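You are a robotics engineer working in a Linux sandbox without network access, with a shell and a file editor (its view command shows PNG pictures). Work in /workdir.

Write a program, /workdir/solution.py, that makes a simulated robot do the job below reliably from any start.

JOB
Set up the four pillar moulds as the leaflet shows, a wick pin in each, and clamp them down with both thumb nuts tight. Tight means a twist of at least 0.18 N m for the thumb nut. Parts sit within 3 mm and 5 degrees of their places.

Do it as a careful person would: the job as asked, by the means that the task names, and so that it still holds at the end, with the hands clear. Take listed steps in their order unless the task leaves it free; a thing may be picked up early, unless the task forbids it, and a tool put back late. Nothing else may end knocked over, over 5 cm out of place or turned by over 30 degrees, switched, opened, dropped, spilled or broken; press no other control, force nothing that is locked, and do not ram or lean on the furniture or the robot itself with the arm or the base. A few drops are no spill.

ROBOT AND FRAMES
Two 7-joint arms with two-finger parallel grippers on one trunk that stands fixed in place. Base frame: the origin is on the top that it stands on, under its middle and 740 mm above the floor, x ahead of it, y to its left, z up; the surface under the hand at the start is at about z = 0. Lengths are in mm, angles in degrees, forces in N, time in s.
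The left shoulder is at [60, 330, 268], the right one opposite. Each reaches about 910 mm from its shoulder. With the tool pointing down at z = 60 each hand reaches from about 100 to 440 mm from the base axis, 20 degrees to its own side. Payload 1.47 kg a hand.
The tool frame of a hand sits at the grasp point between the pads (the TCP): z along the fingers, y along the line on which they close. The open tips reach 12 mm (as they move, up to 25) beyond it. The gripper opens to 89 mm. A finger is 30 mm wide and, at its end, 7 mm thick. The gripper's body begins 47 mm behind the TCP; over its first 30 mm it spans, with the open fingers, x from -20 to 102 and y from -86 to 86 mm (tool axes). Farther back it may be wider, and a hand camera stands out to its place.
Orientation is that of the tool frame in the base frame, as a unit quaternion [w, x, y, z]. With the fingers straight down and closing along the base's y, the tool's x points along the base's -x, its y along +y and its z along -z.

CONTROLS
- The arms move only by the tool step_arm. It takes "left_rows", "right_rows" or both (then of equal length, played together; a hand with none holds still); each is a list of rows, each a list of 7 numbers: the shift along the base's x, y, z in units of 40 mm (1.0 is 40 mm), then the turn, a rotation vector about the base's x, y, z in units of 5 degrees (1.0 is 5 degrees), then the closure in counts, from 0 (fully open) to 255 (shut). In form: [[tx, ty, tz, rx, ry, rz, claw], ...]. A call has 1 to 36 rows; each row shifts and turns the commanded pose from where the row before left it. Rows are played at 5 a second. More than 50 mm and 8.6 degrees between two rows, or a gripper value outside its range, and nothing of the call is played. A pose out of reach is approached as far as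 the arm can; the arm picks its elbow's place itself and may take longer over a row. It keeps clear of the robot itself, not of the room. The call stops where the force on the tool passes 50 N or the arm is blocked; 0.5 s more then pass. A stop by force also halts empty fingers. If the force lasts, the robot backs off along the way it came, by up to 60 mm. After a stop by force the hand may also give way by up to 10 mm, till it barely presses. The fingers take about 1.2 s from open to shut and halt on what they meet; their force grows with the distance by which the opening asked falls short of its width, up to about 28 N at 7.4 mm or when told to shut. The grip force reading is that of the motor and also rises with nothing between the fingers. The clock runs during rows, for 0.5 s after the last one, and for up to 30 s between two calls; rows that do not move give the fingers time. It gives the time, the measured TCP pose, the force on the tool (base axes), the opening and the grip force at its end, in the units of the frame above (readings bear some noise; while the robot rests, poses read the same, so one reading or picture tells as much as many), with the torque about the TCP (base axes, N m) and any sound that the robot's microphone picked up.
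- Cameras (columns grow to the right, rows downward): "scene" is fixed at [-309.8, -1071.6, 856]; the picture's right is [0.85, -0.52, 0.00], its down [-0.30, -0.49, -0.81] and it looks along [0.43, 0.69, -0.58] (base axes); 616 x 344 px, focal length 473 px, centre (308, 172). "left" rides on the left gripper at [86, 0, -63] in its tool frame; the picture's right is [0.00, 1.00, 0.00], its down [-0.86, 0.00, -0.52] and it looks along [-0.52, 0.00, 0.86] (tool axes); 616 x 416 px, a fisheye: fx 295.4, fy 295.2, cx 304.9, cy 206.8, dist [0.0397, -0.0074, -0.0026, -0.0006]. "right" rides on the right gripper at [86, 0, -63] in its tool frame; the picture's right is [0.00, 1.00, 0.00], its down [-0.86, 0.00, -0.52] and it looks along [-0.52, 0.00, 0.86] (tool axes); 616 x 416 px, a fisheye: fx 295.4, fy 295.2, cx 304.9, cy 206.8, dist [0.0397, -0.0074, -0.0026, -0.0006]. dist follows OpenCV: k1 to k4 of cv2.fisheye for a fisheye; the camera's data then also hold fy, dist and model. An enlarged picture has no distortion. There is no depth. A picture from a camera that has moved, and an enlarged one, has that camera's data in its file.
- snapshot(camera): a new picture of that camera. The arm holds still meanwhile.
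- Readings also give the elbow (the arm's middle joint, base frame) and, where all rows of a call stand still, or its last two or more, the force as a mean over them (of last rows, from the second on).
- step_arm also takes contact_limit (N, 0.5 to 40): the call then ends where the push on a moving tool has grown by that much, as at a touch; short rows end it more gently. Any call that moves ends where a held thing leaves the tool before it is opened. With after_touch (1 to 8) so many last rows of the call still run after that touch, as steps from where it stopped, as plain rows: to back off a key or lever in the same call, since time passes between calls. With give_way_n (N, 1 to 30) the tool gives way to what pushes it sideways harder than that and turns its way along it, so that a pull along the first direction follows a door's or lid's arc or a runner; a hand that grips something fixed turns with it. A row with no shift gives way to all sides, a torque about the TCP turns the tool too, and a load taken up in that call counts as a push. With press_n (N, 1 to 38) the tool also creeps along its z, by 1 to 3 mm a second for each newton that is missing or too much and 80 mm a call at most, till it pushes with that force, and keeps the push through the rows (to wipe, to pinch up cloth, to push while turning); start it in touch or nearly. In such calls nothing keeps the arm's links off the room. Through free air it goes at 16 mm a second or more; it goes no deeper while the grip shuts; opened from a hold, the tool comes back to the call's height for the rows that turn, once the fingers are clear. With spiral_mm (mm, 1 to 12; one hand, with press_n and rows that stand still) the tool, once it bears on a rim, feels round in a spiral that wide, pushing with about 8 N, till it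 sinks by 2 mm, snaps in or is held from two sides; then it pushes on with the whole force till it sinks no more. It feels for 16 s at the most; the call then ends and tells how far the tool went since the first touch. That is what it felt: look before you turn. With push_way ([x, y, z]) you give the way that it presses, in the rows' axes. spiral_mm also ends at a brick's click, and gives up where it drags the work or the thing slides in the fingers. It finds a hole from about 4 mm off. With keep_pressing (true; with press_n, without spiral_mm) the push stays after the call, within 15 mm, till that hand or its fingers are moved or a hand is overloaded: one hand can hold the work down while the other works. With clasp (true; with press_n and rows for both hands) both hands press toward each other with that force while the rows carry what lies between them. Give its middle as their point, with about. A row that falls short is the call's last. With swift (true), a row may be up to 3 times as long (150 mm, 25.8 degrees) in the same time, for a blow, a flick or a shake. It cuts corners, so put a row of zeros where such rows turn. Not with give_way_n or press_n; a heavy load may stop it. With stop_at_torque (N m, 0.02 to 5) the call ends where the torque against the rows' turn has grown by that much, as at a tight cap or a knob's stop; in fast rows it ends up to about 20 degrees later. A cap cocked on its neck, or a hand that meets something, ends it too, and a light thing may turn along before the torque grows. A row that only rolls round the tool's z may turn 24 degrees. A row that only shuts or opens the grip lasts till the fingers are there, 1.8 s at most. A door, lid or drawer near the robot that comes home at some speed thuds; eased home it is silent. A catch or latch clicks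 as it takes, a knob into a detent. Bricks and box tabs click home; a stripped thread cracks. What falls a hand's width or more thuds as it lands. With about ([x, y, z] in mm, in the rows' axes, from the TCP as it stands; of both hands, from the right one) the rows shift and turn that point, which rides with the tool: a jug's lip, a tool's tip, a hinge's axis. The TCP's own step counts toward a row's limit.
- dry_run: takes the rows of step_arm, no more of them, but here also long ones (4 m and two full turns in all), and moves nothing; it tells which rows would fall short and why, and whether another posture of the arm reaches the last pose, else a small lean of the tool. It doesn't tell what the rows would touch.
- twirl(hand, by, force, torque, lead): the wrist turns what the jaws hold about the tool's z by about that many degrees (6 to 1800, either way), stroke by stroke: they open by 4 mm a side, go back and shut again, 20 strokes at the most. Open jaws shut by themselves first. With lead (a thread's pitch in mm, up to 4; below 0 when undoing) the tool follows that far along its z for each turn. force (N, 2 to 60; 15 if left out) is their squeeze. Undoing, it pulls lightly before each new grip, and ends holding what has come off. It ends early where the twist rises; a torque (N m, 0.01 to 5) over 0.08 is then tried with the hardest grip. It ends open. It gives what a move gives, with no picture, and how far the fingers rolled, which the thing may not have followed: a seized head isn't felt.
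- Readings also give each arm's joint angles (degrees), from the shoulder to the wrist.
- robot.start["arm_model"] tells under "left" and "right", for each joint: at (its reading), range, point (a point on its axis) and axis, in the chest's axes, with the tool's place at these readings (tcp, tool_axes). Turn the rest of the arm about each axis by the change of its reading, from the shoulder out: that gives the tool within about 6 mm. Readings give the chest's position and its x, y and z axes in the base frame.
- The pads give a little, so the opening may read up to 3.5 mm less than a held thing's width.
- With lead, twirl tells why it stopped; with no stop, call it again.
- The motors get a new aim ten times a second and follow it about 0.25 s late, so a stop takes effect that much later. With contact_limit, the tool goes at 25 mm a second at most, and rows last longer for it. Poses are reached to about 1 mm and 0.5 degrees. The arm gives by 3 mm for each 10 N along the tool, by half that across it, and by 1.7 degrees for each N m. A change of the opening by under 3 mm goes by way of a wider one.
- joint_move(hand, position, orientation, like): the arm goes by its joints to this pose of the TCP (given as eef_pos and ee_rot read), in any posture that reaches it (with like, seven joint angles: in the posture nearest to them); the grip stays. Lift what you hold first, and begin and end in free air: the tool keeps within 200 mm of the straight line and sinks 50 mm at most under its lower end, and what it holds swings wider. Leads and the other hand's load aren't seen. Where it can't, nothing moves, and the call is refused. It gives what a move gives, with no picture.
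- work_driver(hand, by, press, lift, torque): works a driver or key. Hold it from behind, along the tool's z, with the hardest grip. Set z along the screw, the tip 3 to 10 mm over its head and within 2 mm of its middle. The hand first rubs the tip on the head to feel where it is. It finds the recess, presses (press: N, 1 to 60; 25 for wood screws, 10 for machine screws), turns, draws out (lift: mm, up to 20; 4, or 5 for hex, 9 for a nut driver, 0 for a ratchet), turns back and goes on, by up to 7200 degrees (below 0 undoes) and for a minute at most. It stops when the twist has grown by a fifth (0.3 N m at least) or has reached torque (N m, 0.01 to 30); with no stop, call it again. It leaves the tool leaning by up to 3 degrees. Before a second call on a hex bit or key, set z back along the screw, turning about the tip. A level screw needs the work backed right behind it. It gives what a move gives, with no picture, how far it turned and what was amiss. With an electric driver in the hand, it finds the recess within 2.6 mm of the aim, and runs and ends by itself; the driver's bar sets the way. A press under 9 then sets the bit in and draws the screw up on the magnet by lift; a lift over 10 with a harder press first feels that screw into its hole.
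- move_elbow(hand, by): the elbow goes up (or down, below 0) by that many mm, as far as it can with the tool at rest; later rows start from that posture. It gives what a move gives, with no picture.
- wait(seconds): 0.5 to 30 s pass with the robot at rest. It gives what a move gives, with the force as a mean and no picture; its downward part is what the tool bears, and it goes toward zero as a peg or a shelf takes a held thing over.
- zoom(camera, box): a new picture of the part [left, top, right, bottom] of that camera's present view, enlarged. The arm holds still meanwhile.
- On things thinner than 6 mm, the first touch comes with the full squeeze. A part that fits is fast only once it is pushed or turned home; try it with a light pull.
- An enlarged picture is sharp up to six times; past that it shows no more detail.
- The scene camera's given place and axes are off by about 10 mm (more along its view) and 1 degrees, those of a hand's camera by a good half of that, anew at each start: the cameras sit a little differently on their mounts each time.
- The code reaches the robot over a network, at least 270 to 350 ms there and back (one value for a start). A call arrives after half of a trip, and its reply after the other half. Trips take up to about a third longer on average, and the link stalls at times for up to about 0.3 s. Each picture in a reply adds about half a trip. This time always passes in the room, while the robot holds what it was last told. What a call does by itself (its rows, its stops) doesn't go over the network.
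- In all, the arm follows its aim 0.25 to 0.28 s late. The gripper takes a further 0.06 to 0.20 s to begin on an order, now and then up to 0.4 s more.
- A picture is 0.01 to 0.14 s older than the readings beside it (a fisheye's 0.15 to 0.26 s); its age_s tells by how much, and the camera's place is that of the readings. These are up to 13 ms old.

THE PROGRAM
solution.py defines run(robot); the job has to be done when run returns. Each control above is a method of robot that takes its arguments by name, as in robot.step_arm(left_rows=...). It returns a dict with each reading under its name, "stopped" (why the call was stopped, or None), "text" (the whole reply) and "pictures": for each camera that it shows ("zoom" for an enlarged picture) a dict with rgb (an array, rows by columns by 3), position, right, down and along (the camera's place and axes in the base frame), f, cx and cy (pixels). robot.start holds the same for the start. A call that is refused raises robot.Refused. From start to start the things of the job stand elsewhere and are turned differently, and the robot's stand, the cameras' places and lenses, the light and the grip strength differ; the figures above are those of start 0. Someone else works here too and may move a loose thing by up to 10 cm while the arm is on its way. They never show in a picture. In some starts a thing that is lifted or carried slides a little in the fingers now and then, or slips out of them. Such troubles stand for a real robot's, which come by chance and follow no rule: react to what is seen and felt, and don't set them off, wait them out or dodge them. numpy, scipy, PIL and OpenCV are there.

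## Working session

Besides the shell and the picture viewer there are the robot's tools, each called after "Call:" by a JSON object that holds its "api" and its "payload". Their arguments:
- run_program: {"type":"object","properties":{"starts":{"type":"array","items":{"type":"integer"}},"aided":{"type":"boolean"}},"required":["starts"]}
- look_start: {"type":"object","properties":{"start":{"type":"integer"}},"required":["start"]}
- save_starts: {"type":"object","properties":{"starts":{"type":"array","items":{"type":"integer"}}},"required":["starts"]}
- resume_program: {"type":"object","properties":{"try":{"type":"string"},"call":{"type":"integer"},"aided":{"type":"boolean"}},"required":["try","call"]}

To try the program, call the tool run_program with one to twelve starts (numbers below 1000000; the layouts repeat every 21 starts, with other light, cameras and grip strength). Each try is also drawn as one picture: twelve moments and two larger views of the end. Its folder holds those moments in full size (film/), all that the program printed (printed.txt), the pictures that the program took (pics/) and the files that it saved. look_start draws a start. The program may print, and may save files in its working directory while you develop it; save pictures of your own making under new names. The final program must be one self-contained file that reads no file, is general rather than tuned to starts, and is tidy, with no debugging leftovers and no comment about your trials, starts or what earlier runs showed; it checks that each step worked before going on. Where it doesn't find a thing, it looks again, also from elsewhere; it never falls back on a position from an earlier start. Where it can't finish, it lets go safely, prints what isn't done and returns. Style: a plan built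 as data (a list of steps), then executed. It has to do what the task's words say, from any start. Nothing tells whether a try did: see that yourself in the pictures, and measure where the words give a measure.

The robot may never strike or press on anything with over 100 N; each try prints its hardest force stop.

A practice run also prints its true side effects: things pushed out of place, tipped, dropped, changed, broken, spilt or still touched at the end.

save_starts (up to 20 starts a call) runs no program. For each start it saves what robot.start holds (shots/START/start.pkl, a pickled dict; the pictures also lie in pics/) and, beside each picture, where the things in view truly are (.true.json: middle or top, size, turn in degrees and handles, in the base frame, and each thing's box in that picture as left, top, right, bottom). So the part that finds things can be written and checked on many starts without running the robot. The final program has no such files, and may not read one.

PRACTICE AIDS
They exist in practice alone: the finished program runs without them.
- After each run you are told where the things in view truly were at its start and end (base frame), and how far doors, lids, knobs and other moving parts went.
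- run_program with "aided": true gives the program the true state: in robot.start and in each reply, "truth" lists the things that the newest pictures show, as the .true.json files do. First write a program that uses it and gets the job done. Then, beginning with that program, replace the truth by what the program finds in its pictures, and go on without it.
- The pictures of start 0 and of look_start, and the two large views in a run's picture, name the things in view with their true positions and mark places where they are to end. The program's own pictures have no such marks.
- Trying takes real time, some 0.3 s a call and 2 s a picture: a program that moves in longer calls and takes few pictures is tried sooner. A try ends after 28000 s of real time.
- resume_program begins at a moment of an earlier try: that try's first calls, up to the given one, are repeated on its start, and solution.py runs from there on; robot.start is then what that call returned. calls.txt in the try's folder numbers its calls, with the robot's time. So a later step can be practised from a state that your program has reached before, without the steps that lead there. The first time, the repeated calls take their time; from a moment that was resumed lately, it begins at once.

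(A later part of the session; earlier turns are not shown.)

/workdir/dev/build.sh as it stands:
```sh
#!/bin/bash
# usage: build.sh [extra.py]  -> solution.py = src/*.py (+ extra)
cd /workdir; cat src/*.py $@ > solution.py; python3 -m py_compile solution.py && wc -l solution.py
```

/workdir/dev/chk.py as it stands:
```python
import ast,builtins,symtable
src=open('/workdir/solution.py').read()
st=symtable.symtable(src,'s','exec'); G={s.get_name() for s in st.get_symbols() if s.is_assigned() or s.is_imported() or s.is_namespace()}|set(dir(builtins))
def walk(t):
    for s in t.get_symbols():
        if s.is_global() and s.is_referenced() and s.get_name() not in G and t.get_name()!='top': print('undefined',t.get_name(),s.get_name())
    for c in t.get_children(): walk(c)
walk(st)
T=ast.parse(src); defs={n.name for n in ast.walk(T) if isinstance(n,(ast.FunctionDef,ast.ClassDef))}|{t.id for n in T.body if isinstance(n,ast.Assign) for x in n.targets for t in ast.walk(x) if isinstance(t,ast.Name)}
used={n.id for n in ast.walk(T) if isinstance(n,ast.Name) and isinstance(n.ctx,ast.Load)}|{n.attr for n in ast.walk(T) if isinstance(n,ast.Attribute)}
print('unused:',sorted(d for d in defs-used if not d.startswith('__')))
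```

```bash
cd /workdir && cat src/f_survey.py
```

```text
# ------------------------------------------------------------ finding things

HUES = {"red": (2, 12), "yellow": (48, 13), "green": (135, 30), "blue": (224, 14)}     # middle and half width
CELL = 2.0
MAP_X, MAP_Y = np.arange(-120, 781, CELL), np.arange(-720, 721, CELL)
MAP = np.stack(np.broadcast_arrays(MAP_X[None], MAP_Y[:, None], 0.0), -1)
SIGHT = 420.0        # how far to the side a camera still sees well
SURE = 0.55          # the quality of a fit that can be believed


def from_above(view, image, z, stride=1):
    """A view's image drawn onto the level z of the map, and where it is seen well."""
    grid = MAP[::stride, ::stride] + UP * z
    near = np.hypot(*(grid - view.eye.at).T[:2]).T < SIGHT
    pixels = np.full((*near.shape, 2), -9.0)
    pixels[near] = view.project(grid[near])
    return view.sample(image, pixels), view.shows(pixels)


def grey_shares(view):
    """Each pixel's shares of red, green and blue, with the colour cast of the light taken out."""
    rgb = np.float32(view.rgb) + 3
    shares = rgb / rgb.mean(axis=2, keepdims=True)
    greyish = (np.ptp(shares, axis=2) < 0.35) & (rgb[..., 1] > 70)
    return shares / np.median(shares[greyish], axis=0) if greyish.any() else shares


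def tint(view, colour):
    """How clearly each pixel has this colour, from 0 to 1."""
    hue, saturation, _ = cv2.split(cv2.cvtColor(grey_shares(view), cv2.COLOR_RGB2HSV))
    middle, width = HUES[colour]
    return np.clip((saturation - 0.15) / 0.2, 0, 1) * np.clip((width - np.abs(wrap(hue - middle))) / 6 + 1, 0, 1)


def edge_field(views, z, channel):
    """The edges that the views agree on at level z, as complex numbers.

    Their angle is that of the gradient; for the grey channel it is doubled, so that the sign drops out.
    """
    total, count = 0, 0.7
    for view in views:
        value, seen = from_above(view, tint(view, channel) if channel in HUES else np.float32(view.rgb).mean(axis=2), z)
        slope = cv2.Sobel(value, -1, 1, 0) + 1j * cv2.Sobel(value, -1, 0, 1)
        size = np.abs(slope) + 1e-6
        edge = slope / (size + (1.2 if channel in HUES else cv2.blur(value, (9, 9)) / 4 + 10))
        seen = ndimage.binary_erosion(seen)
        total = total + seen * (edge * slope / size if channel == "grey" else edge)
        count = count + seen
    return total / count


def match(edges, shape, half, yaw, blur):
    """How well a circle (half = radius) or a rectangle (half = two half sides) fits at each cell.

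    Of a rectangle's long sides, the one that fits less well counts.
    """
    reach = int((np.linalg.norm(half) + 3 * blur) / CELL) + 2
    local = np.stack(np.meshgrid(*[np.arange(-reach, reach + 1) * CELL] * 2), -1) @ turn_z(yaw)[:2, :2]
    gap = np.linalg.norm(local, axis=2) - half[0] if len(half) == 1 else outside(*(np.abs(local) - half).T).T
    normal = np.gradient(gap, axis=1) + 1j * np.gradient(gap, axis=0)
    normal = normal / (np.abs(normal) + 1e-6)
    weight = np.exp(-0.5 * (gap / blur) ** 2)
    kernel = (normal ** 2 if shape.channel == "grey" else -shape.sign * normal) * weight / weight.sum()
    sides = [kernel * (local[..., 1] * sign > 0) for sign in (-1, 1)] if len(half) == 2 and half[1] < half[0] else [kernel]
    return np.min([sum(cv2.filter2D(np.float32(take(edges)), -1, np.float32(take(side)), borderType=cv2.BORDER_CONSTANT)
                       for take in (np.real, np.imag)) for side in sides], axis=0)


def best_places(edges, shape, half, count, blur=1.6, yaws=(0,)):
    """The poses on the table at which an outline fits best."""
    score, best_yaw = np.full(edges.shape, -1, np.float32), np.zeros(edges.shape)
    for yaw in yaws:
        fitness = match(edges, shape, np.array(half), yaw, blur)
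        best_yaw[fitness > score] = yaw
        score = np.maximum(score, fitness)
    keep_off = np.maximum(np.array(half * 2) * 1.3 if len(half) == 1 else (max(half[0] * 0.15, 30), half[1] * 0.15), 14) / CELL
    places = []
    for _ in range(count):
        row, column = np.unravel_index(np.argmax(score), score.shape)
        places.append(Pose(MAP[row, column], turn_z(best_yaw[row, column])))
        cv2.ellipse(score, ((int(column), int(row)), tuple(2 * keep_off), best_yaw[row, column]), -1, -1)
    return places


def nearest_views(views, pose, count=5):
    """The views that show a place best."""
    at = pose.at[None] + UP * 10
    showing = [view for view in views if view.shows(view.project(at))[0] and apart(view.eye.at, pose.at) < SIGHT]
    return sorted(showing, key=lambda view: np.linalg.norm(view.eye.at - pose.at) / view.focal[0])[:count]


def ways(pose, *names):
    """Freedoms for a fit: shifts along a pose's own axes (x, y, z) and turns about them (X, Y, Z)."""
    return [np.roll([*pose.axes[:, "xyz".index(name.lower())], 0, 0, 0], 3 * name.isupper()) for name in names]


def turning(axis, point, pose):
    """The freedom of a pose to turn about an axis through a point."""
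    return [*np.cross(np.radians(axis), pose.at - point), *axis]


def has_spokes(views, place, colour):
    """Whether the ring at a place is a cap: its three spokes make the brightness swing round it."""
    angle = np.radians(np.arange(0, 360, 5))
    circle = place.at + np.column_stack([np.cos(angle), np.sin(angle), 0 * angle]) * (RING_RADIUS[colour] + 0.5) / 2 + UP * 14
    swings = []
    for view in nearest_views(views, place, 3):
        level = np.log(view.sample(view.rgb, view.project(circle)) + 15.0)
        swings.append(np.abs(np.exp(3j * np.outer([1, 2], angle)) @ level).sum(axis=0).max() / len(angle))
    return np.median(swings or [0]) > 0.11


def is_black(views, place):
    """Whether the thing at a place is without colour, as a nut is."""
    points = place.at + np.array([[8, 0, 18], [-8, 0, 18], [0, 8, 18], [0, -8, 18]])
    colours = [view.sample(view.rgb, view.project(points)).mean(axis=0) for view in nearest_views(views, place, 3)]
    return bool(colours) and np.median([np.ptp(rgb) / (rgb.max() + 25) for rgb in colours]) < 0.24


def has_its_colour(part, pose, views):
    """Whether a foot's or a cap's colour shows where it would be at this pose."""
    insides = [view.blank(np.ones_like(view.open_pixels), part.hulls(), pose, 0) == 0 for view in views]
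    return any(tint(view, part.colour)[inside].sum() > 0.25 * inside.sum() for view, inside in zip(views, insides))


def round_places(part, views, free, floor=0.0):
    """Places on a floor where a round part may stand."""
    level, radius, count = {"tube": (90, part.radius - 1.3, 4), "pin": (3, DISC_RADIUS, 24),
                            "nut": (14, NUT_RADIUS, 10)}.get(part.kind, (14, part.radius, 3))
    places = best_places(edge_field(views, floor + level, part.shape.channel) * free, part.shape, (radius,), count)
    return [place.shifted(UP * floor) for place in places if part.kind != "nut" or is_black(views, place)]


def guesses(part, views, free):
    """Poses that a part may stand in, on the cells that are `free`, with the freedoms and spans to try them by."""
    shape = part.shape
    if part.kind == "plate":
        places = best_places(edge_field(views, 14, "light") * free, shape, PLATE_HALF, 4, 3, range(0, 180, 3))
        return [(place @ Pose(0 * UP, turn_z(flip)), ways(place, *"xyZ"), [14, 5, 2]) for place in places for flip in (0, 180)]
    if part.kind == "bar":
        places = best_places(edge_field(views, 22, "grey") * free, shape, BAR_HALF, 5, 2.5, range(0, 180, 2))
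        return [(part.centred(place.shifted(UP * (rest + 7)), turn([roll, 0, 0])), ways(place, *"xyZzY"), [12, 5, 1.5, 0, 0])
                for place in places for rest in (0, 7, 14) for roll in (0, 90)]
    places = round_places(part, views, free)
    if part.kind in RINGS:
        places = [fit(shape, place, nearest_views(views, place), FLAT, [10, 10]).pose for place in places]
        places = [place for place in places if has_spokes(views, place, part.colour) == (part.kind == "cap")]
    return [(place, FLAT, [6, 6]) for place in places]


def falls(part, views, free, floor):
    """Like `guesses`, for a round part that may have fallen onto a floor."""
    found = [(place, FLAT, [6, 6]) for place in round_places(part, views, free, floor)[:8]]
    if part.kind in ("pin", "tube"):
        level, lean, flips = (floor + 6, 96, (0, 180)) if part.kind == "pin" else (floor + part.radius, 90, (0,))
        for look in (Shape(), Shape("light", 1), Shape("light", -1)):       # any edges, or a bright or a dark stripe
            edges = edge_field(views, level, look.channel) * free
            found += [(part.centred(place.shifted(UP * level), turn_z(flip) @ turn_y(lean)), ways(place, *"xyZz"), [16, 4, 4, 4])
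                      for place in best_places(edges, look, (part.height / 2, part.radius), 4, 2, range(0, 180, 5)) for flip in flips]
    return found


def likely_poses(part, views, others, free):
    """Where a part may have got to, clear of the `others`; the likeliest first."""
    plate = next(other for other in others if other.kind == "plate")
    views = [view.without([other for other in others if other is not plate]) for view in views]
    on_plate = plate.blocks()[0].beside(MAP)
    if part.kind == "bar":
        tries = guesses(part, views, free)
    else:
        near_plate = free & (np.abs(on_plate) > 5) & (on_plate < part.height / 2)
        tries = falls(part, views, free & (on_plate > 5), 0) + falls(part, views, near_plate, plate.height)
        if part.kind == "pin":       # it may bridge other parts
            tries += falls(part, views, free, plate.height + 8)
    fits = [fit(part.shape, pose, nearest_views(views, pose), freedoms, spans) for pose, freedoms, spans in tries]
    poses = []
    for found in sorted(fits, key=lambda found: -found.quality * found.share):
        log("likely", part, part.middle_at(found.pose), found.pose.lean, found.quality, found.share, quiet=len(poses) > 3)
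        if found.quality > 0.2 and all(apart(part.middle_at(found.pose), part.middle_at(pose)) > 25 for pose in poses):
            poses.append(found.pose)
    return poses


def lie_of(part, views, blocks):
    """The fit of a part in close views of about its place, whichever way up it lies."""
    level = Pose(part.middle * [1, 1, 0], turn_z(part.pose.yaw))
    if part.kind == "bar":
        poses = [part.pose] + [part.centred(level.shifted(UP * z), turn([roll, pitch, 0]))
                               for roll in (0, 90) for z, pitch in ((7.5, 0), (21, 0), (15, 3), (15, -3))]
        poses += [fit(part.shape, pose, views, ways(level, *"xyZ"), [6, 10, 4], blocks).pose for pose in poses]
        return max((fit(part.shape, pose, views, ways(level, *"xyzZYX"), [4, 3, 3, 0, 0, 0], blocks) for pose in poses),
                   key=lambda found: found.quality)

    def attempt(pose, shift, swing):
        turns = [turning(axis, part.middle_at(pose), pose) for axis in pose.axes.T[:2]]
        return fit(part.shape, pose, views, [*FLAT, SHIFT_Z, *turns], [shift] * 3 + [swing] * 2, blocks, guesses=2)

    def merit(found):       # the underside has fewer edges, and so fits more easily
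        sunk = part.outline(found.pose)[:, 2].min() < -3
        return found.quality * min(found.share / 0.8, 1) - 0.12 * (found.pose.lean > 60 and not slender) - sunk

    slender = part.kind in ("pin", "tube")
    fits = [attempt(part.pose, 7, 0)]
    if merit(fits[0]) < 0.8:
        ends = [part.pose] if slender and part.upright else [part.pose, part.flipped(part.pose)]
        poses = ends[1:] + [end.shifted(UP * 16) for end in ends]
        if not slender:
            edge = level.shifted(UP * (part.outline(part.pose)[:, 2].min() + part.radius))
            poses += [part.centred(edge, turn_z(yaw) @ turn_y(90)) for yaw in range(0, 360, 30)]
        elif not part.upright:       # it may lean on something
            level_axis = unit(np.cross(UP, part.pose.axes[:, 2]))
            poses += [part.centred(Pose(part.middle + UP * abs(pitch) * 0.8), turn(level_axis * pitch) @ end.axes)
                      for end in ends[:1 + (part.kind == "pin")] for pitch in (-32, -16, 16, 32)]
        fits += [attempt(pose, 10, 0) for pose in poses]
        fits += [attempt(found.pose, 5, 14) for found in sorted(fits, key=merit)[-3:]]
    return max(fits, key=merit)


def locate(parts, views, others=(), free=True):
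    """Find these parts in the views, clear of the `others`; returns those that were not found."""
    blocks = [block for other in others for block in other.blocks()]
    free = free & np.all([block.beside(MAP) > 2 for block in blocks] + [np.ones(MAP.shape[:2], bool)], axis=0)
    fits = []
    for name, part in {str(part): part for part in parts}.items():
        for pose, freedoms, spans in guesses(part, views, free):
            fits.append((name, fit(part.shape, pose, nearest_views(views, pose), freedoms, spans, blocks)))
    missing, taken = list(parts), list(others)
    for name, found in sorted(fits, key=lambda item: -item[1].quality):
        part = next((part for part in missing if str(part) == name), None)
        if part and found.quality > SURE - 0.1 * (part.kind in RINGS) and not any(other.overlaps(found.pose) for other in taken):
            part.pose = found.pose
            log("found", part, found.pose.at, found.pose.lean, found.quality)
            missing.remove(part)
            taken.append(part)
    return missing


def learn_mounts(mounts, views, rings, passes):
    """Calibrate the cameras on coloured parts; each pass has a span to search and the least quality that counts."""
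    for span, least in passes:
        sightings = []
        for part in rings:
            fits = [fit(part.shape, part.pose, [view], FLAT, [span, span])
                    for view in nearest_views(views, part.pose, len(views))]
            sightings.append((part, [found.scans[0] for found in fits if found.quality > least
                                     and found.scans[0].share > 0.8 and found.scans[0].scale < 1.9]))
        calibrate(mounts, [(part, scans) for part, scans in sightings if len(scans) > 1])
    for view in views:
        view.open_pixels = view.mask_hand()


def rough_rings(views):
    """Places of the feet and caps, as far as they show before the cameras are calibrated."""
    return [Part("cap" if has_spokes(views, place, colour) else "foot", colour, place) for colour in COLOURS
            for place in best_places(edge_field(views, 12, colour), shape_of("cap", colour), (RING_RADIUS[colour],), 2, 4)]


def find_leaflet(views):
    """The pose of the middle of the leaflet's lower edge: the one on which most of its outline is found."""
    edges = edge_field(views, 0, "grey") * (MAP[..., 0] > 250) * (np.abs(MAP[..., 1]) < 330)
    lines = best_places(edges, LEAFLET_SHAPE, (0.1, LEAFLET_HALF), 16, 2, range(-20, 21, 2))
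    places = [line @ Pose([0, along, 0]) for line in lines for along in (-100, -50, 0, 50, 100)]
    fits = [fit(LEAFLET_SHAPE, place, nearest_views(views, place, 6), ways(place, *"xyZ"), [4, 30, 1]) for place in places]
    return max(fits, key=lambda found: found.quality ** 2 * found.points).pose


def clear_of_leaflet(leaflet, points):
    """How far places on the table are from the leaflet's stand and the wall behind it."""
    back, along, _ = np.moveaxis(leaflet.inverse().apply(points), -1, 0)
    return np.minimum(outside(-back, np.abs(along) - LEAFLET_HALF), leaflet.at[0] + LEAFLET_DEPTH - points[..., 0])


def bare_table(view, shaded):
    """The pixels that show nothing but table: its colour, and no edge but for soft shadows where it is `shaded`."""
    level = cv2.GaussianBlur(np.log(np.float32(view.rgb) + 25), (0, 0), 1.0)
    slope = np.hypot(cv2.Sobel(level, -1, 1, 0), cv2.Sobel(level, -1, 0, 1)).max(axis=2)
    colourful = np.ptp(cv2.blur(grey_shares(view), (3, 3)), axis=2) > 0.3
    smooth = view.open_pixels * ((slope < np.where(shaded, 0.5, 0.2)) & ~colourful)
    smooth = cv2.morphologyEx(smooth, cv2.MORPH_OPEN, np.ones((3, 3)))
    _, labels, stats, _ = cv2.connectedComponentsWithStats(smooth, connectivity=4)
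    return np.uint8(smooth & (stats[:, cv2.CC_STAT_AREA] > 6000)[labels])


class Clutter:
    """The room that other things may take up: all that no camera has seen past onto the bare table."""

    STRIDE, LEVEL, LEVELS = 2, 12.0, 26

    def __init__(self):
        self.map = MAP[::self.STRIDE, ::self.STRIDE]
        self.ground = (self.map[..., 0] > 0) & np.all([block.beside(self.map) > 22 for block in ROBOT_BLOCKS], axis=0)
        self.counts = np.zeros((self.LEVELS, 3, *self.ground.shape), np.int16)
        self.solid = self.distances = None

    def carve(self, views, parts, leaflet):
        """Count how often each cell is seen against something unknown, the bare table and something known."""
        for view in views:
            rest = view.blank(np.ones_like(view.open_pixels), [LEAFLET_SHAPE.samples[:, 0]], leaflet, 4)
            lit = np.ones_like(rest)
            for part in parts:
                view.blank(rest, part.hulls(), part.pose, 5)
                view.blank(lit, [hull * [1, 1, 0] for hull in part.hulls()], part.pose, 30)
            picture = np.uint8(np.where(rest, bare_table(view, lit == 0), 2))
            for level, counts in enumerate(self.counts):
                image, shown = from_above(view, picture, level * self.LEVEL, self.STRIDE)
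                counts += shown & (image == np.arange(3)[:, None, None])
        self.forget([])

    def forget(self, blocks):
        """Clear the cells on which these blocks stand."""
        for block in blocks:
            self.ground &= block.beside(self.map) > 8
        blocked, bare, known = self.counts.transpose(1, 0, 2, 3)
        solid = (bare < np.clip((bare + blocked) / 3, 1, 2)) & ((blocked > 0) | (known == 0))
        solid[0] = ndimage.binary_opening(solid[0] & self.ground, np.ones((3, 3)))
        self.solid = np.pad(np.logical_and.accumulate(solid), ((0, 3), (0, 0), (0, 0)))
        self.distances = ndimage.distance_transform_edt(~self.solid, (self.LEVEL, *[CELL * self.STRIDE] * 2))

    def under(self, values, points):
        """The values that a map like its own has under these points."""
        cells = (points - self.map[0, 0]) / (CELL * self.STRIDE)
        return ndimage.map_coordinates(values, cells.T[1::-1], order=0, mode="nearest")

    def distance(self, points):
        cells = (points - self.map[0, 0]) / [CELL * self.STRIDE, CELL * self.STRIDE, self.LEVEL]
        return ndimage.map_coordinates(self.distances, np.moveaxis(cells, -1, 0)[::-1], order=1, mode="nearest")
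```

```bash
cd /workdir && cp -r src bak/src_034 && dev/build.sh dev/dbg.py; python3 dev/chk.py; rm -rf runs/*/pics/*; du -sh runs; df -h /workdir | tail -1
```

```text
2555 solution.py
unused: ['run']
2.1G	runs
/dev/vda        252G  3.9G   78G   5% /
```

Call:
{"api": "run_program", "payload": {"starts": [181,182,183,184,185,186,187,188,189,190,191,192]}}

```text
start 181: the program ran to its end; ended at 1601 s after 758 calls; force stops 0; side effects: none; picture: runs/034_start181/film.png
truly, at the start (base frame, mm): mould base plate middle [327.0, 131.0, 70.0], turned 85.0 degrees; red mould foot middle [283.0, 544.0, 10.0], turned -147.0 degrees; wick pin middle [339.0, -99.0, 50.0], turned -60.0 degrees; widest mould tube middle [314.0, 364.0, 45.0], turned -51.0 degrees; red centring cap middle [291.0, -271.0, 7.0], turned 48.0 degrees; yellow mould foot middle [597.0, 423.0, 10.0], turned 18.0 degrees; wick pin middle [272.0, -94.0, 50.0], turned -63.0 degrees; wide mould tube middle [573.0, 510.0, 45.0], turned 123.0 degrees; yellow centring cap middle [165.0, 85.0, 7.0], turned -158.0 degrees; green mould foot middle [191.0, 168.0, 10.0], turned -117.0 degrees; wick pin middle [349.0, -152.0, 50.0], turned -100.0 degrees; slim mould tube middle [405.0, 440.0, 45.0], turned -110.0 degrees; green centring cap middle [454.0, -149.0, 7.0], turned 96.0 degrees; blue mould foot middle [203.0, 363.0, 10.0], turned -39.0 degrees; wick pin middle [434.0, -63.0, 50.0], turned -99.0 degrees; slimmest mould tube middle [243.0, 437.0, 45.0], turned 11.0 degrees
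truly, at the end (base frame, mm): mould base plate middle [326.0, 132.0, 70.0], turned 85.0 degrees; red mould foot middle [317.0, 32.0, 20.0], turned 119.0 degrees; widest mould tube middle [317.0, 33.0, 65.0], turned -116.0 degrees; red centring cap middle [316.0, 33.0, 109.0], turned 82.0 degrees; yellow mould foot middle [324.0, 106.0, 20.0], turned -118.0 degrees; wide mould tube middle [324.0, 107.0, 65.0], turned 57.0 degrees; green mould foot middle [329.0, 174.0, 20.0], turned -132.0 degrees; slim mould tube middle [329.0, 174.0, 65.0], turned -153.0 degrees; blue mould foot middle [335.0, 236.0, 20.0], turned -84.0 degrees; slimmest mould tube middle [335.0, 236.0, 65.0], turned -43.0 degrees; blue centring cap middle [335.0, 237.0, 109.0], turned 21.0 degrees; clamp bar middle [326.0, 132.0, 123.0], turned -95.0 degrees; thumb nut middle [314.0, -17.0, 138.0], turned -149.0 degrees; thumb nut middle [338.0, 282.0, 138.0], turned 121.0 degrees; yellow glass pane middle [259.0, -499.0, 69.0], turned 0.0 degrees; grooved post middle [99.0, -494.0, 84.0], turned -90.0 degrees
The moulds are set up and clamped.

start 182: the program ran to its end; ended at 1983 s after 919 calls; force stops 0; side effects: none; picture: runs/034_start182/film.png
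truly, at the start (base frame, mm): mould base plate middle [328.0, 174.0, 70.0], turned -88.0 degrees; red mould foot middle [517.0, 527.0, 10.0], turned -176.0 degrees; wick pin middle [277.0, -105.0, 50.0], turned -68.0 degrees; widest mould tube middle [283.0, 457.0, 45.0], turned -125.0 degrees; red centring cap middle [388.0, -301.0, 7.0], turned 126.0 degrees; yellow mould foot middle [84.0, 191.0, 10.0], turned 7.0 degrees; wick pin middle [407.0, -113.0, 50.0], turned -62.0 degrees; wide mould tube middle [208.0, 289.0, 45.0], turned -166.0 degrees; yellow centring cap middle [199.0, 171.0, 7.0], turned -173.0 degrees; green mould foot middle [304.0, 568.0, 10.0], turned 96.0 degrees; wick pin middle [442.0, -30.0, 50.0], turned -58.0 degrees; slim mould tube middle [140.0, 456.0, 45.0], turned 124.0 degrees; green centring cap middle [503.0, -236.0, 7.0], turned 76.0 degrees; blue mould foot middle [186.0, 519.0, 10.0], turned 9.0 degrees; wick pin middle [414.0, -181.0, 50.0], turned -98.0 degrees; slimmest mould tube middle [123.0, 96.0, 45.0], turned -4.0 degrees
truly, at the end (base frame, mm): mould base plate middle [327.0, 174.0, 70.0], turned -87.0 degrees; red mould foot middle [321.0, 275.0, 20.0], turned 148.0 degrees; widest mould tube middle [321.0, 275.0, 65.0], turned -172.0 degrees; red centring cap middle [321.0, 275.0, 109.0], turned 178.0 degrees; yellow mould foot middle [326.0, 200.0, 20.0], turned 11.0 degrees; wide mould tube middle [325.0, 200.0, 65.0], turned 166.0 degrees; yellow centring cap middle [325.0, 200.0, 109.0], turned 178.0 degrees; green mould foot middle [328.0, 132.0, 20.0], turned 107.0 degrees; slim mould tube middle [328.0, 132.0, 65.0], turned 7.0 degrees; green centring cap middle [328.0, 132.0, 109.0], turned 138.0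 degrees; blue mould foot middle [331.0, 70.0, 20.0], turned 35.0 degrees; slimmest mould tube middle [331.0, 71.0, 65.0], turned 19.0 degrees; blue centring cap middle [331.0, 71.0, 109.0], turned 167.0 degrees; clamp bar middle [327.0, 174.0, 123.0], turned -87.0 degrees; thumb nut middle [320.0, 324.0, 138.0], turned -80.0 degrees; thumb nut middle [333.0, 25.0, 138.0], turned 37.0 degrees
set in the foot of the blue mould: the blue foot is not on its seat
set in the pin of the red mould: the pin does not sit well in the fingers
The moulds are set up and clamped.

start 183: the program ran to its end; ended at 1675 s after 807 calls; force stops 0; side effects: none; picture: runs/034_start183/film.png
truly, at the start (base frame, mm): mould base plate middle [388.0, 119.0, 70.0], turned -90.0 degrees; red mould foot middle [201.0, 513.0, 10.0], turned -80.0 degrees; wick pin middle [463.0, -77.0, 50.0], turned -115.0 degrees; widest mould tube middle [283.0, 411.0, 45.0], turned 99.0 degrees; red centring cap middle [274.0, -261.0, 7.0], turned 142.0 degrees; yellow mould foot middle [198.0, 274.0, 10.0], turned 139.0 degrees; wick pin middle [409.0, -112.0, 50.0], turned -65.0 degrees; wide mould tube middle [488.0, 435.0, 45.0], turned 73.0 degrees; yellow centring cap middle [313.0, -118.0, 7.0], turned 15.0 degrees; green mould foot middle [258.0, 4.0, 10.0], turned -154.0 degrees; wick pin middle [462.0, -171.0, 50.0], turned -99.0 degrees; slim mould tube middle [640.0, 345.0, 45.0], turned -90.0 degrees; green centring cap middle [368.0, -230.0, 7.0], turned -137.0 degrees; blue mould foot middle [594.0, 458.0, 10.0], turned 16.0 degrees; wick pin middle [445.0, -244.0, 50.0], turned -81.0 degrees; slimmest mould tube middle [271.0, 176.0, 45.0], turned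 51.0 degrees
truly, at the end (base frame, mm): mould base plate middle [386.0, 120.0, 70.0], turned -90.0 degrees; red mould foot middle [387.0, 220.0, 20.0], turned -140.0 degrees; widest mould tube middle [387.0, 219.0, 65.0], turned 59.0 degrees; red centring cap middle [387.0, 219.0, 109.0], turned -168.0 degrees; yellow mould foot middle [386.0, 145.0, 20.0], turned 93.0 degrees; wide mould tube middle [386.0, 146.0, 65.0], turned 29.0 degrees; yellow centring cap middle [385.0, 146.0, 109.0], turned 25.0 degrees; green mould foot middle [387.0, 78.0, 20.0], turned -146.0 degrees; slim mould tube middle [387.0, 79.0, 65.0], turned -60.0 degrees; green centring cap middle [387.0, 79.0, 109.0], turned -107.0 degrees; blue mould foot middle [386.0, 15.0, 20.0], turned -52.0 degrees; slimmest mould tube middle [386.0, 15.0, 65.0], turned 40.0 degrees; blue centring cap middle [386.0, 15.0, 109.0], turned -163.0 degrees; clamp bar middle [386.0, 119.0, 123.0], turned -90.0 degrees; thumb nut middle [386.0, 270.0, 138.0], turned 99.0 degrees; thumb nut middle [387.0, -30.0, 138.0], turned -139.0 degrees
The moulds are set up and clamped.

start 184: the program ran to its end; ended at 2072 s after 977 calls; force stops 0; side effects: none; picture: runs/034_start184/film.png
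truly, at the start (base frame, mm): mould base plate middle [376.0, 129.0, 70.0], turned -90.0 degrees; red mould foot middle [380.0, 362.0, 10.0], turned 7.0 degrees; wick pin middle [456.0, -137.0, 50.0], turned -82.0 degrees; widest mould tube middle [645.0, 366.0, 45.0], turned -49.0 degrees; red centring cap middle [280.0, -134.0, 7.0], turned -62.0 degrees; yellow mould foot middle [282.0, 515.0, 10.0], turned -12.0 degrees; wick pin middle [441.0, -228.0, 50.0], turned -83.0 degrees; wide mould tube middle [185.0, 363.0, 45.0], turned -59.0 degrees; yellow centring cap middle [659.0, -188.0, 7.0], turned -166.0 degrees; green mould foot middle [139.0, 51.0, 10.0], turned -38.0 degrees; wick pin middle [497.0, -100.0, 50.0], turned -98.0 degrees; slim mould tube middle [295.0, 407.0, 45.0], turned -15.0 degrees; green centring cap middle [277.0, -15.0, 7.0], turned -76.0 degrees; blue mould foot middle [247.0, 173.0, 10.0], turned -90.0 degrees; wick pin middle [514.0, -210.0, 50.0], turned -67.0 degrees; slimmest mould tube middle [252.0, 288.0, 45.0], turned -34.0 degrees
truly, at the end (base frame, mm): mould base plate middle [376.0, 129.0, 70.0], turned -90.0 degrees; red mould foot middle [376.0, 228.0, 20.0], turned -14.0 degrees; widest mould tube middle [376.0, 227.0, 65.0], turned -79.0 degrees; red centring cap middle [376.0, 227.0, 109.0], turned -12.0 degrees; yellow mould foot middle [375.0, 154.0, 20.0], turned 2.0 degrees; wide mould tube middle [375.0, 154.0, 65.0], turned -129.0 degrees; yellow centring cap middle [375.0, 154.0, 109.0], turned -126.0 degrees; green mould foot middle [375.0, 86.0, 20.0], turned 4.0 degrees; slim mould tube middle [375.0, 86.0, 65.0], turned -60.0 degrees; green centring cap middle [375.0, 85.0, 109.0], turned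 -115.0 degrees; blue mould foot middle [376.0, 25.0, 20.0], turned -44.0 degrees; slimmest mould tube middle [375.0, 24.0, 65.0], turned -64.0 degrees; blue centring cap middle [375.0, 24.0, 109.0], turned -16.0 degrees; clamp bar middle [376.0, 129.0, 123.0], turned 90.0 degrees; thumb nut middle [377.0, 279.0, 138.0], turned 48.0 degrees; thumb nut middle [375.0, -21.0, 138.0], turned 106.0 degrees
set in the tube of the green mould: the left arm did not get through (stopped in row 7 (left hand): the held thing left the tool; the commanded pose is now the measured one)
set in the bar: the right arm did not get through (stopped in row 7 (right hand): the held thing left the tool; the commanded pose is now the measured one)
The moulds are set up and clamped.

start 185: the program ran to its end; ended at 2532 s after 1153 calls; force stops 0; side effects: none; picture: runs/034_start185/film.png
truly, at the start (base frame, mm): mould base plate middle [374.0, 147.0, 70.0], turned -92.0 degrees; red mould foot middle [365.0, 496.0, 10.0], turned -116.0 degrees; wick pin middle [404.0, -152.0, 50.0], turned -62.0 degrees; widest mould tube middle [477.0, 391.0, 45.0], turned 115.0 degrees; red centring cap middle [310.0, -143.0, 7.0], turned -21.0 degrees; yellow mould foot middle [177.0, 157.0, 10.0], turned -142.0 degrees; wick pin middle [431.0, -227.0, 50.0], turned -78.0 degrees; wide mould tube middle [519.0, 467.0, 45.0], turned 68.0 degrees; yellow centring cap middle [170.0, -66.0, 7.0], turned 147.0 degrees; green mould foot middle [598.0, 399.0, 10.0], turned -34.0 degrees; wick pin middle [444.0, -98.0, 50.0], turned -60.0 degrees; slim mould tube middle [375.0, 374.0, 45.0], turned 84.0 degrees; green centring cap middle [288.0, -323.0, 7.0], turned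 -140.0 degrees; blue mould foot middle [198.0, 290.0, 10.0], turned 77.0 degrees; wick pin middle [552.0, -197.0, 50.0], turned -64.0 degrees; slimmest mould tube middle [387.0, -90.0, 45.0], turned 97.0 degrees
truly, at the end (base frame, mm): mould base plate middle [373.0, 148.0, 70.0], turned -92.0 degrees; red mould foot middle [377.0, 248.0, 20.0], turned -156.0 degrees; widest mould tube middle [377.0, 249.0, 65.0], turned 93.0 degrees; red centring cap middle [377.0, 248.0, 109.0], turned 28.0 degrees; yellow mould foot middle [375.0, 174.0, 20.0], turned -153.0 degrees; wide mould tube middle [374.0, 174.0, 65.0], turned 27.0 degrees; yellow centring cap middle [374.0, 173.0, 109.0], turned 143.0 degrees; green mould foot middle [373.0, 106.0, 20.0], turned -87.0 degrees; slim mould tube middle [373.0, 106.0, 65.0], turned 53.0 degrees; green centring cap middle [373.0, 105.0, 109.0], turned -85.0 degrees; blue mould foot middle [371.0, 44.0, 20.0], turned 153.0 degrees; slimmest mould tube middle [372.0, 44.0, 65.0], turned 114.0 degrees; blue centring cap middle [372.0, 44.0, 109.0], turned 73.0 degrees; clamp bar middle [374.0, 148.0, 123.0], turned -91.0 degrees; thumb nut middle [378.0, 298.0, 138.0], turned 38.0 degrees; thumb nut middle [369.0, -2.0, 138.0], turned -7.0 degrees
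set in the pin of the yellow mould: the pin does not sit well in the fingers
set in the pin of the yellow mould: the left arm did not get through (stopped in row 15 (left hand): the held thing left the tool; the commanded pose is now the measured one)
set in the pin of the blue mould: the pin is not where it was
set in the cap of the yellow mould: the left arm did not get through (stopped in row 8 (left hand): the held thing left the tool; the commanded pose is now the measured one)
set in the cap of the green mould: the right arm did not get through (stopped in row 10 (right hand): the held thing left the tool; the commanded pose is now the measured one)
The moulds are set up and clamped.

start 186: the program ran to its end; ended at 1619 s after 738 calls; force stops 0; side effects: none; picture: runs/034_start186/film.png
truly, at the start (base frame, mm): mould base plate middle [387.0, 89.0, 70.0], turned -87.0 degrees; red mould foot middle [270.0, 241.0, 10.0], turned -93.0 degrees; wick pin middle [370.0, -148.0, 50.0], turned -118.0 degrees; widest mould tube middle [402.0, 334.0, 45.0], turned 49.0 degrees; red centring cap middle [250.0, -121.0, 7.0], turned 115.0 degrees; yellow mould foot middle [162.0, 266.0, 10.0], turned -58.0 degrees; wick pin middle [422.0, -236.0, 50.0], turned -77.0 degrees; wide mould tube middle [533.0, 462.0, 45.0], turned -135.0 degrees; yellow centring cap middle [286.0, 26.0, 7.0], turned -105.0 degrees; green mould foot middle [277.0, 158.0, 10.0], turned 54.0 degrees; wick pin middle [455.0, -165.0, 50.0], turned -78.0 degrees; slim mould tube middle [498.0, 389.0, 45.0], turned 12.0 degrees; green centring cap middle [642.0, -217.0, 7.0], turned -164.0 degrees; blue mould foot middle [255.0, 515.0, 10.0], turned 6.0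 degrees; wick pin middle [483.0, -89.0, 50.0], turned -70.0 degrees; slimmest mould tube middle [95.0, 125.0, 45.0], turned -15.0 degrees
truly, at the end (base frame, mm): mould base plate middle [386.0, 89.0, 70.0], turned -87.0 degrees; red mould foot middle [382.0, 190.0, 20.0], turned -91.0 degrees; widest mould tube middle [382.0, 190.0, 65.0], turned 21.0 degrees; red centring cap middle [381.0, 190.0, 109.0], turned 158.0 degrees; yellow mould foot middle [385.0, 115.0, 20.0], turned -105.0 degrees; wide mould tube middle [385.0, 114.0, 65.0], turned 167.0 degrees; yellow centring cap middle [385.0, 114.0, 109.0], turned -82.0 degrees; green mould foot middle [388.0, 47.0, 20.0], turned 48.0 degrees; slim mould tube middle [388.0, 47.0, 65.0], turned -35.0 degrees; green centring cap middle [388.0, 47.0, 109.0], turned -112.0 degrees; blue mould foot middle [391.0, -14.0, 20.0], turned -74.0 degrees; slimmest mould tube middle [391.0, -14.0, 65.0], turned 28.0 degrees; blue centring cap middle [392.0, -14.0, 109.0], turned -10.0 degrees; clamp bar middle [387.0, 89.0, 123.0], turned -87.0 degrees; thumb nut middle [394.0, -60.0, 138.0], turned 166.0 degrees; thumb nut middle [379.0, 239.0, 138.0], turned 121.0 degrees
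The moulds are set up and clamped.

start 187: the program ran to its end; ended at 1761 s after 845 calls; force stops 0; side effects: none; picture: runs/034_start187/film.png
truly, at the start (base frame, mm): mould base plate middle [332.0, 47.0, 70.0], turned -102.0 degrees; red mould foot middle [384.0, 313.0, 10.0], turned 178.0 degrees; wick pin middle [413.0, -225.0, 50.0], turned -88.0 degrees; widest mould tube middle [594.0, 312.0, 45.0], turned 86.0 degrees; red centring cap middle [334.0, -302.0, 7.0], turned -43.0 degrees; yellow mould foot middle [488.0, 380.0, 10.0], turned -162.0 degrees; wick pin middle [345.0, -219.0, 50.0], turned -104.0 degrees; wide mould tube middle [255.0, 346.0, 45.0], turned 73.0 degrees; yellow centring cap middle [528.0, -340.0, 7.0], turned -20.0 degrees; green mould foot middle [165.0, 132.0, 10.0], turned -122.0 degrees; wick pin middle [495.0, -245.0, 50.0], turned -98.0 degrees; slim mould tube middle [480.0, 285.0, 45.0], turned -64.0 degrees; green centring cap middle [238.0, -261.0, 7.0], turned -99.0 degrees; blue mould foot middle [135.0, 246.0, 10.0], turned -19.0 degrees; wick pin middle [438.0, -346.0, 50.0], turned -90.0 degrees; slimmest mould tube middle [453.0, 218.0, 45.0], turned 35.0 degrees
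truly, at the end (base frame, mm): mould base plate middle [331.0, 47.0, 70.0], turned -102.0 degrees; red mould foot middle [352.0, 144.0, 20.0], turned 166.0 degrees; widest mould tube middle [352.0, 145.0, 65.0], turned 64.0 degrees; red centring cap middle [351.0, 145.0, 109.0], turned -15.0 degrees; yellow mould foot middle [336.0, 73.0, 20.0], turned -165.0 degrees; wide mould tube middle [336.0, 72.0, 65.0], turned 11.0 degrees; yellow centring cap middle [336.0, 73.0, 109.0], turned 47.0 degrees; green mould foot middle [323.0, 7.0, 20.0], turned -114.0 degrees; slim mould tube middle [322.0, 7.0, 65.0], turned -106.0 degrees; green centring cap middle [323.0, 7.0, 109.0], turned -71.0 degrees; blue mould foot middle [310.0, -55.0, 20.0], turned 92.0 degrees; slimmest mould tube middle [311.0, -55.0, 65.0], turned 3.0 degrees; blue centring cap middle [311.0, -55.0, 109.0], turned 11.0 degrees; clamp bar middle [332.0, 47.0, 123.0], turned -102.0 degrees; thumb nut middle [300.0, -100.0, 138.0], turned 100.0 degrees; thumb nut middle [362.0, 194.0, 139.0], turned -37.0 degrees
The moulds are set up and clamped.

start 188: the program ran to its end; ended at 1446 s after 804 calls; force stops 0; side effects: none; picture: runs/034_start188/film.png
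truly, at the start (base frame, mm): mould base plate middle [379.0, -83.0, 70.0], turned -93.0 degrees; red mould foot middle [133.0, 217.0, 10.0], turned 57.0 degrees; wick pin middle [430.0, -304.0, 50.0], turned -68.0 degrees; widest mould tube middle [468.0, 156.0, 45.0], turned -112.0 degrees; red centring cap middle [239.0, -423.0, 7.0], turned 52.0 degrees; yellow mould foot middle [379.0, 232.0, 10.0], turned -67.0 degrees; wick pin middle [366.0, -418.0, 50.0], turned -72.0 degrees; wide mould tube middle [577.0, 174.0, 45.0], turned 18.0 degrees; yellow centring cap middle [401.0, -520.0, 7.0], turned 136.0 degrees; green mould foot middle [142.0, 123.0, 10.0], turned -8.0 degrees; wick pin middle [494.0, -319.0, 50.0], turned -59.0 degrees; slim mould tube middle [575.0, 272.0, 45.0], turned 46.0 degrees; green centring cap middle [180.0, -142.0, 7.0], turned -137.0 degrees; blue mould foot middle [226.0, 286.0, 10.0], turned 133.0 degrees; wick pin middle [453.0, -404.0, 50.0], turned -64.0 degrees; slimmest mould tube middle [309.0, 124.0, 45.0], turned -99.0 degrees
truly, at the end (base frame, mm): mould base plate middle [379.0, -83.0, 70.0], turned -93.0 degrees; red mould foot middle [385.0, 17.0, 20.0], turned 68.0 degrees; wick pin middle [386.0, 17.0, 65.0], turned -21.0 degrees; widest mould tube middle [384.0, 17.0, 65.0], turned -107.0 degrees; red centring cap middle [384.0, 17.0, 109.0], turned 129.0 degrees; yellow mould foot middle [381.0, -57.0, 20.0], turned -100.0 degrees; wick pin middle [381.0, -58.0, 65.0], turned -15.0 degrees; wide mould tube middle [382.0, -57.0, 65.0], turned -15.0 degrees; yellow centring cap middle [381.0, -57.0, 109.0], turned -178.0 degrees; green mould foot middle [376.0, -125.0, 20.0], turned 8.0 degrees; wick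 pin middle [377.0, -124.0, 65.0], turned -33.0 degrees; slim mould tube middle [376.0, -124.0, 65.0], turned 2.0 degrees; green centring cap middle [309.0, -126.0, 15.0], turned -43.0 degrees; blue mould foot middle [373.0, -187.0, 20.0], turned -121.0 degrees; wick pin middle [373.0, -188.0, 65.0], turned -36.0 degrees; slimmest mould tube middle [373.0, -187.0, 65.0], turned -113.0 degrees
set in the cap of the yellow mould: the yellow cap is not where it was
set in the cap of the green mould: the right arm did not get through (stopped in row 14 (right hand): the held thing left the tool; the commanded pose is now the measured one)
set in the cap of the green mould: the green cap is out of the fingers' reach
set in the cap of the green mould: the green cap is out of the fingers' reach
set in the cap of the green mould: the green cap is out of the fingers' reach
set in the cap of the green mould: the green cap is out of the fingers' reach
set in the cap of the green mould: the green cap is out of the fingers' reach
Stopped: could not set in the cap of the green mould.
Not done: set in the cap of the green mould; set in the cap of the blue mould; set in the bar; screw on the nut at the red end; run down the nut at the red end; screw on the nut at the blue end; run down the nut at the blue end; tighten the nut at the red end; tighten the nut at the blue end.

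start 189: the program ran to its end; ended at 2007 s after 966 calls; force stops 0; side effects: none; picture: runs/034_start189/film.png
truly, at the start (base frame, mm): mould base plate middle [339.0, -93.0, 70.0], turned -94.0 degrees; red mould foot middle [330.0, 151.0, 10.0], turned 29.0 degrees; wick pin middle [387.0, -320.0, 50.0], turned -115.0 degrees; widest mould tube middle [207.0, -9.0, 45.0], turned -134.0 degrees; red centring cap middle [270.0, -345.0, 7.0], turned -76.0 degrees; yellow mould foot middle [81.0, 74.0, 10.0], turned -163.0 degrees; wick pin middle [324.0, -435.0, 50.0], turned -62.0 degrees; wide mould tube middle [617.0, 164.0, 45.0], turned 18.0 degrees; yellow centring cap middle [108.0, -14.0, 7.0], turned 128.0 degrees; green mould foot middle [39.0, -122.0, 10.0], turned -9.0 degrees; wick pin middle [357.0, -393.0, 50.0], turned -94.0 degrees; slim mould tube middle [302.0, 283.0, 45.0], turned 84.0 degrees; green centring cap middle [489.0, -492.0, 7.0], turned -104.0 degrees; blue mould foot middle [87.0, 190.0, 10.0], turned -133.0 degrees; wick pin middle [433.0, -428.0, 50.0], turned -112.0 degrees; slimmest mould tube middle [500.0, 80.0, 45.0], turned 27.0 degrees
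truly, at the end (base frame, mm): mould base plate middle [339.0, -93.0, 70.0], turned -94.0 degrees; red mould foot middle [345.0, 7.0, 20.0], turned 15.0 degrees; widest mould tube middle [345.0, 7.0, 65.0], turned -157.0 degrees; red centring cap middle [345.0, 6.0, 109.0], turned -19.0 degrees; yellow mould foot middle [340.0, -66.0, 20.0], turned -140.0 degrees; wide mould tube middle [340.0, -65.0, 65.0], turned 66.0 degrees; yellow centring cap middle [340.0, -66.0, 109.0], turned 167.0 degrees; green mould foot middle [337.0, -135.0, 20.0], turned -61.0 degrees; slim mould tube middle [337.0, -135.0, 65.0], turned 40.0 degrees; green centring cap middle [337.0, -134.0, 109.0], turned -57.0 degrees; blue mould foot middle [333.0, -196.0, 20.0], turned 40.0 degrees; slimmest mould tube middle [333.0, -196.0, 65.0], turned 63.0 degrees; blue centring cap middle [334.0, -196.0, 109.0], turned -170.0 degrees; clamp bar middle [339.0, -92.0, 123.0], turned -94.0 degrees; thumb nut middle [348.0, 57.0, 138.0], turned -62.0 degrees; thumb nut middle [329.0, -242.0, 138.0], turned -90.0 degrees
set in the pin of the green mould: the pin does not sit well in the fingers
set in the tube of the blue mould: the left arm did not get through (stopped in row 12 (left hand): the held thing left the tool; the commanded pose is now the measured one)
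set in the cap of the yellow mould: the right arm did not get through (stopped in row 11 (right hand): the held thing left the tool; the commanded pose is now the measured one)
The moulds are set up and clamped.

start 190: the program ran to its end; ended at 1743 s after 804 calls; force stops 0; side effects: none; picture: runs/034_start190/film.png
truly, at the start (base frame, mm): mould base plate middle [394.0, 106.0, 70.0], turned -96.0 degrees; red mould foot middle [454.0, 351.0, 10.0], turned 176.0 degrees; wick pin middle [389.0, -92.0, 50.0], turned -90.0 degrees; widest mould tube middle [526.0, 352.0, 45.0], turned -85.0 degrees; red centring cap middle [292.0, -189.0, 7.0], turned -53.0 degrees; yellow mould foot middle [213.0, 351.0, 10.0], turned -87.0 degrees; wick pin middle [424.0, -184.0, 50.0], turned -59.0 degrees; wide mould tube middle [426.0, 457.0, 45.0], turned -36.0 degrees; yellow centring cap middle [276.0, 113.0, 7.0], turned -71.0 degrees; green mould foot middle [366.0, 348.0, 10.0], turned -36.0 degrees; wick pin middle [503.0, -122.0, 50.0], turned -119.0 degrees; slim mould tube middle [70.0, 227.0, 45.0], turned 177.0 degrees; green centring cap middle [262.0, 16.0, 7.0], turned -146.0 degrees; blue mould foot middle [351.0, 453.0, 10.0], turned -27.0 degrees; wick pin middle [511.0, -178.0, 50.0], turned -61.0 degrees; slimmest mould tube middle [236.0, 184.0, 45.0], turned 78.0 degrees
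truly, at the end (base frame, mm): mould base plate middle [392.0, 106.0, 70.0], turned -97.0 degrees; red mould foot middle [404.0, 206.0, 20.0], turned -101.0 degrees; widest mould tube middle [404.0, 206.0, 65.0], turned -112.0 degrees; red centring cap middle [404.0, 205.0, 109.0], turned -19.0 degrees; yellow mould foot middle [396.0, 132.0, 20.0], turned -165.0 degrees; wick pin middle [405.0, 205.0, 65.0], turned -17.0 degrees; wide mould tube middle [397.0, 132.0, 65.0], turned -84.0 degrees; yellow centring cap middle [397.0, 131.0, 109.0], turned -59.0 degrees; green mould foot middle [388.0, 64.0, 20.0], turned -73.0 degrees; slim mould tube middle [389.0, 64.0, 65.0], turned -160.0 degrees; green centring cap middle [389.0, 63.0, 109.0], turned -122.0 degrees; blue mould foot middle [381.0, 2.0, 20.0], turned -111.0 degrees; slimmest mould tube middle [381.0, 2.0, 65.0], turned 69.0 degrees; blue centring cap middle [381.0, 3.0, 109.0], turned -21.0 degrees; clamp bar middle [393.0, 107.0, 123.0], turned -97.0 degrees; thumb nut middle [410.0, 255.0, 138.0], turned -34.0 degrees
set in the foot of the yellow mould: the yellow foot is not where it was
The moulds are set up and clamped.

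start 191: the program ran to its end; ended at 1836 s after 877 calls; force stops 0; side effects: none; picture: runs/034_start191/film.png
truly, at the start (base frame, mm): mould base plate middle [252.0, 67.0, 70.0], turned -90.0 degrees; wick pin middle [262.0, -205.0, 50.0], turned -74.0 degrees; widest mould tube middle [471.0, 347.0, 45.0], turned -61.0 degrees; red centring cap middle [132.0, 114.0, 7.0], turned 63.0 degrees; yellow mould foot middle [179.0, 356.0, 10.0], turned 6.0 degrees; wick pin middle [341.0, -198.0, 50.0], turned -112.0 degrees; wide mould tube middle [298.0, 311.0, 45.0], turned -158.0 degrees; yellow centring cap middle [131.0, -64.0, 7.0], turned 112.0 degrees; green mould foot middle [22.0, 225.0, 10.0], turned -32.0 degrees; wick pin middle [389.0, -131.0, 50.0], turned -102.0 degrees; slim mould tube middle [369.0, 401.0, 45.0], turned -58.0 degrees; green centring cap middle [218.0, -279.0, 7.0], turned -107.0 degrees; blue mould foot middle [438.0, 273.0, 10.0], turned 96.0 degrees; wick pin middle [341.0, -259.0, 50.0], turned -58.0 degrees; slimmest mould tube middle [161.0, 261.0, 45.0], turned 104.0 degrees; blue centring cap middle [434.0, -285.0, 7.0], turned 64.0 degrees
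truly, at the end (base frame, mm): mould base plate middle [251.0, 68.0, 70.0], turned -89.0 degrees; red mould foot middle [250.0, 168.0, 20.0], turned 145.0 degrees; widest mould tube middle [250.0, 167.0, 65.0], turned -101.0 degrees; red centring cap middle [249.0, 167.0, 109.0], turned 104.0 degrees; yellow mould foot middle [251.0, 94.0, 20.0], turned -93.0 degrees; wick pin middle [250.0, 167.0, 65.0], turned -83.0 degrees; wide mould tube middle [251.0, 94.0, 65.0], turned 152.0 degrees; yellow centring cap middle [250.0, 93.0, 109.0], turned 133.0 degrees; green mould foot middle [253.0, 27.0, 20.0], turned 106.0 degrees; slim mould tube middle [253.0, 26.0, 65.0], turned -138.0 degrees; green centring cap middle [254.0, 26.0, 109.0], turned -54.0 degrees; blue mould foot middle [254.0, -35.0, 20.0], turned 19.0 degrees; slimmest mould tube middle [254.0, -35.0, 65.0], turned 175.0 degrees; blue centring cap middle [255.0, -35.0, 109.0], turned 114.0 degrees; clamp bar middle [251.0, 68.0, 123.0], turned 91.0 degrees; thumb nut middle [250.0, 218.0, 138.0], turned -112.0 degrees
The moulds are set up and clamped.

start 192: the program ran to its end; ended at 1743 s after 810 calls; force stops 0; side effects: none; picture: runs/034_start192/film.png
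truly, at the start (base frame, mm): mould base plate middle [376.0, 73.0, 70.0], turned -89.0 degrees; red mould foot middle [207.0, 17.0, 10.0], turned -176.0 degrees; wick pin middle [421.0, -171.0, 50.0], turned -61.0 degrees; widest mould tube middle [151.0, 415.0, 45.0], turned -29.0 degrees; red centring cap middle [327.0, -222.0, 7.0], turned -97.0 degrees; yellow mould foot middle [230.0, 130.0, 10.0], turned -98.0 degrees; wick pin middle [393.0, -277.0, 50.0], turned -73.0 degrees; wide mould tube middle [279.0, 433.0, 45.0], turned 142.0 degrees; yellow centring cap middle [391.0, -380.0, 7.0], turned -137.0 degrees; green mould foot middle [54.0, 221.0, 10.0], turned 81.0 degrees; wick pin middle [500.0, -151.0, 50.0], turned -59.0 degrees; slim mould tube middle [328.0, 327.0, 45.0], turned 17.0 degrees; green centring cap middle [595.0, -342.0, 7.0], turned -109.0 degrees; blue mould foot middle [402.0, 316.0, 10.0], turned 3.0 degrees; wick pin middle [458.0, -308.0, 50.0], turned -72.0 degrees; slimmest mould tube middle [415.0, 384.0, 45.0], turned -7.0 degrees
truly, at the end (base frame, mm): mould base plate middle [376.0, 74.0, 70.0], turned -89.0 degrees; red mould foot middle [373.0, 173.0, 20.0], turned 165.0 degrees; widest mould tube middle [373.0, 173.0, 65.0], turned -117.0 degrees; red centring cap middle [373.0, 172.0, 109.0], turned -65.0 degrees; yellow mould foot middle [375.0, 99.0, 20.0], turned -117.0 degrees; wide mould tube middle [375.0, 100.0, 65.0], turned 84.0 degrees; yellow centring cap middle [376.0, 100.0, 109.0], turned -76.0 degrees; green mould foot middle [378.0, 31.0, 20.0], turned 130.0 degrees; slim mould tube middle [377.0, 32.0, 65.0], turned -22.0 degrees; green centring cap middle [378.0, 31.0, 109.0], turned -48.0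 degrees; blue mould foot middle [379.0, -31.0, 20.0], turned -175.0 degrees; slimmest mould tube middle [379.0, -31.0, 65.0], turned -56.0 degrees; clamp bar middle [376.0, 73.0, 123.0], turned -88.0 degrees; thumb nut middle [372.0, 223.0, 138.0], turned 155.0 degrees; thumb nut middle [380.0, -76.0, 138.0], turned -118.0 degrees; grooved post middle [149.0, -594.0, 84.0], turned -90.0 degrees
The moulds are set up and clamped.
```

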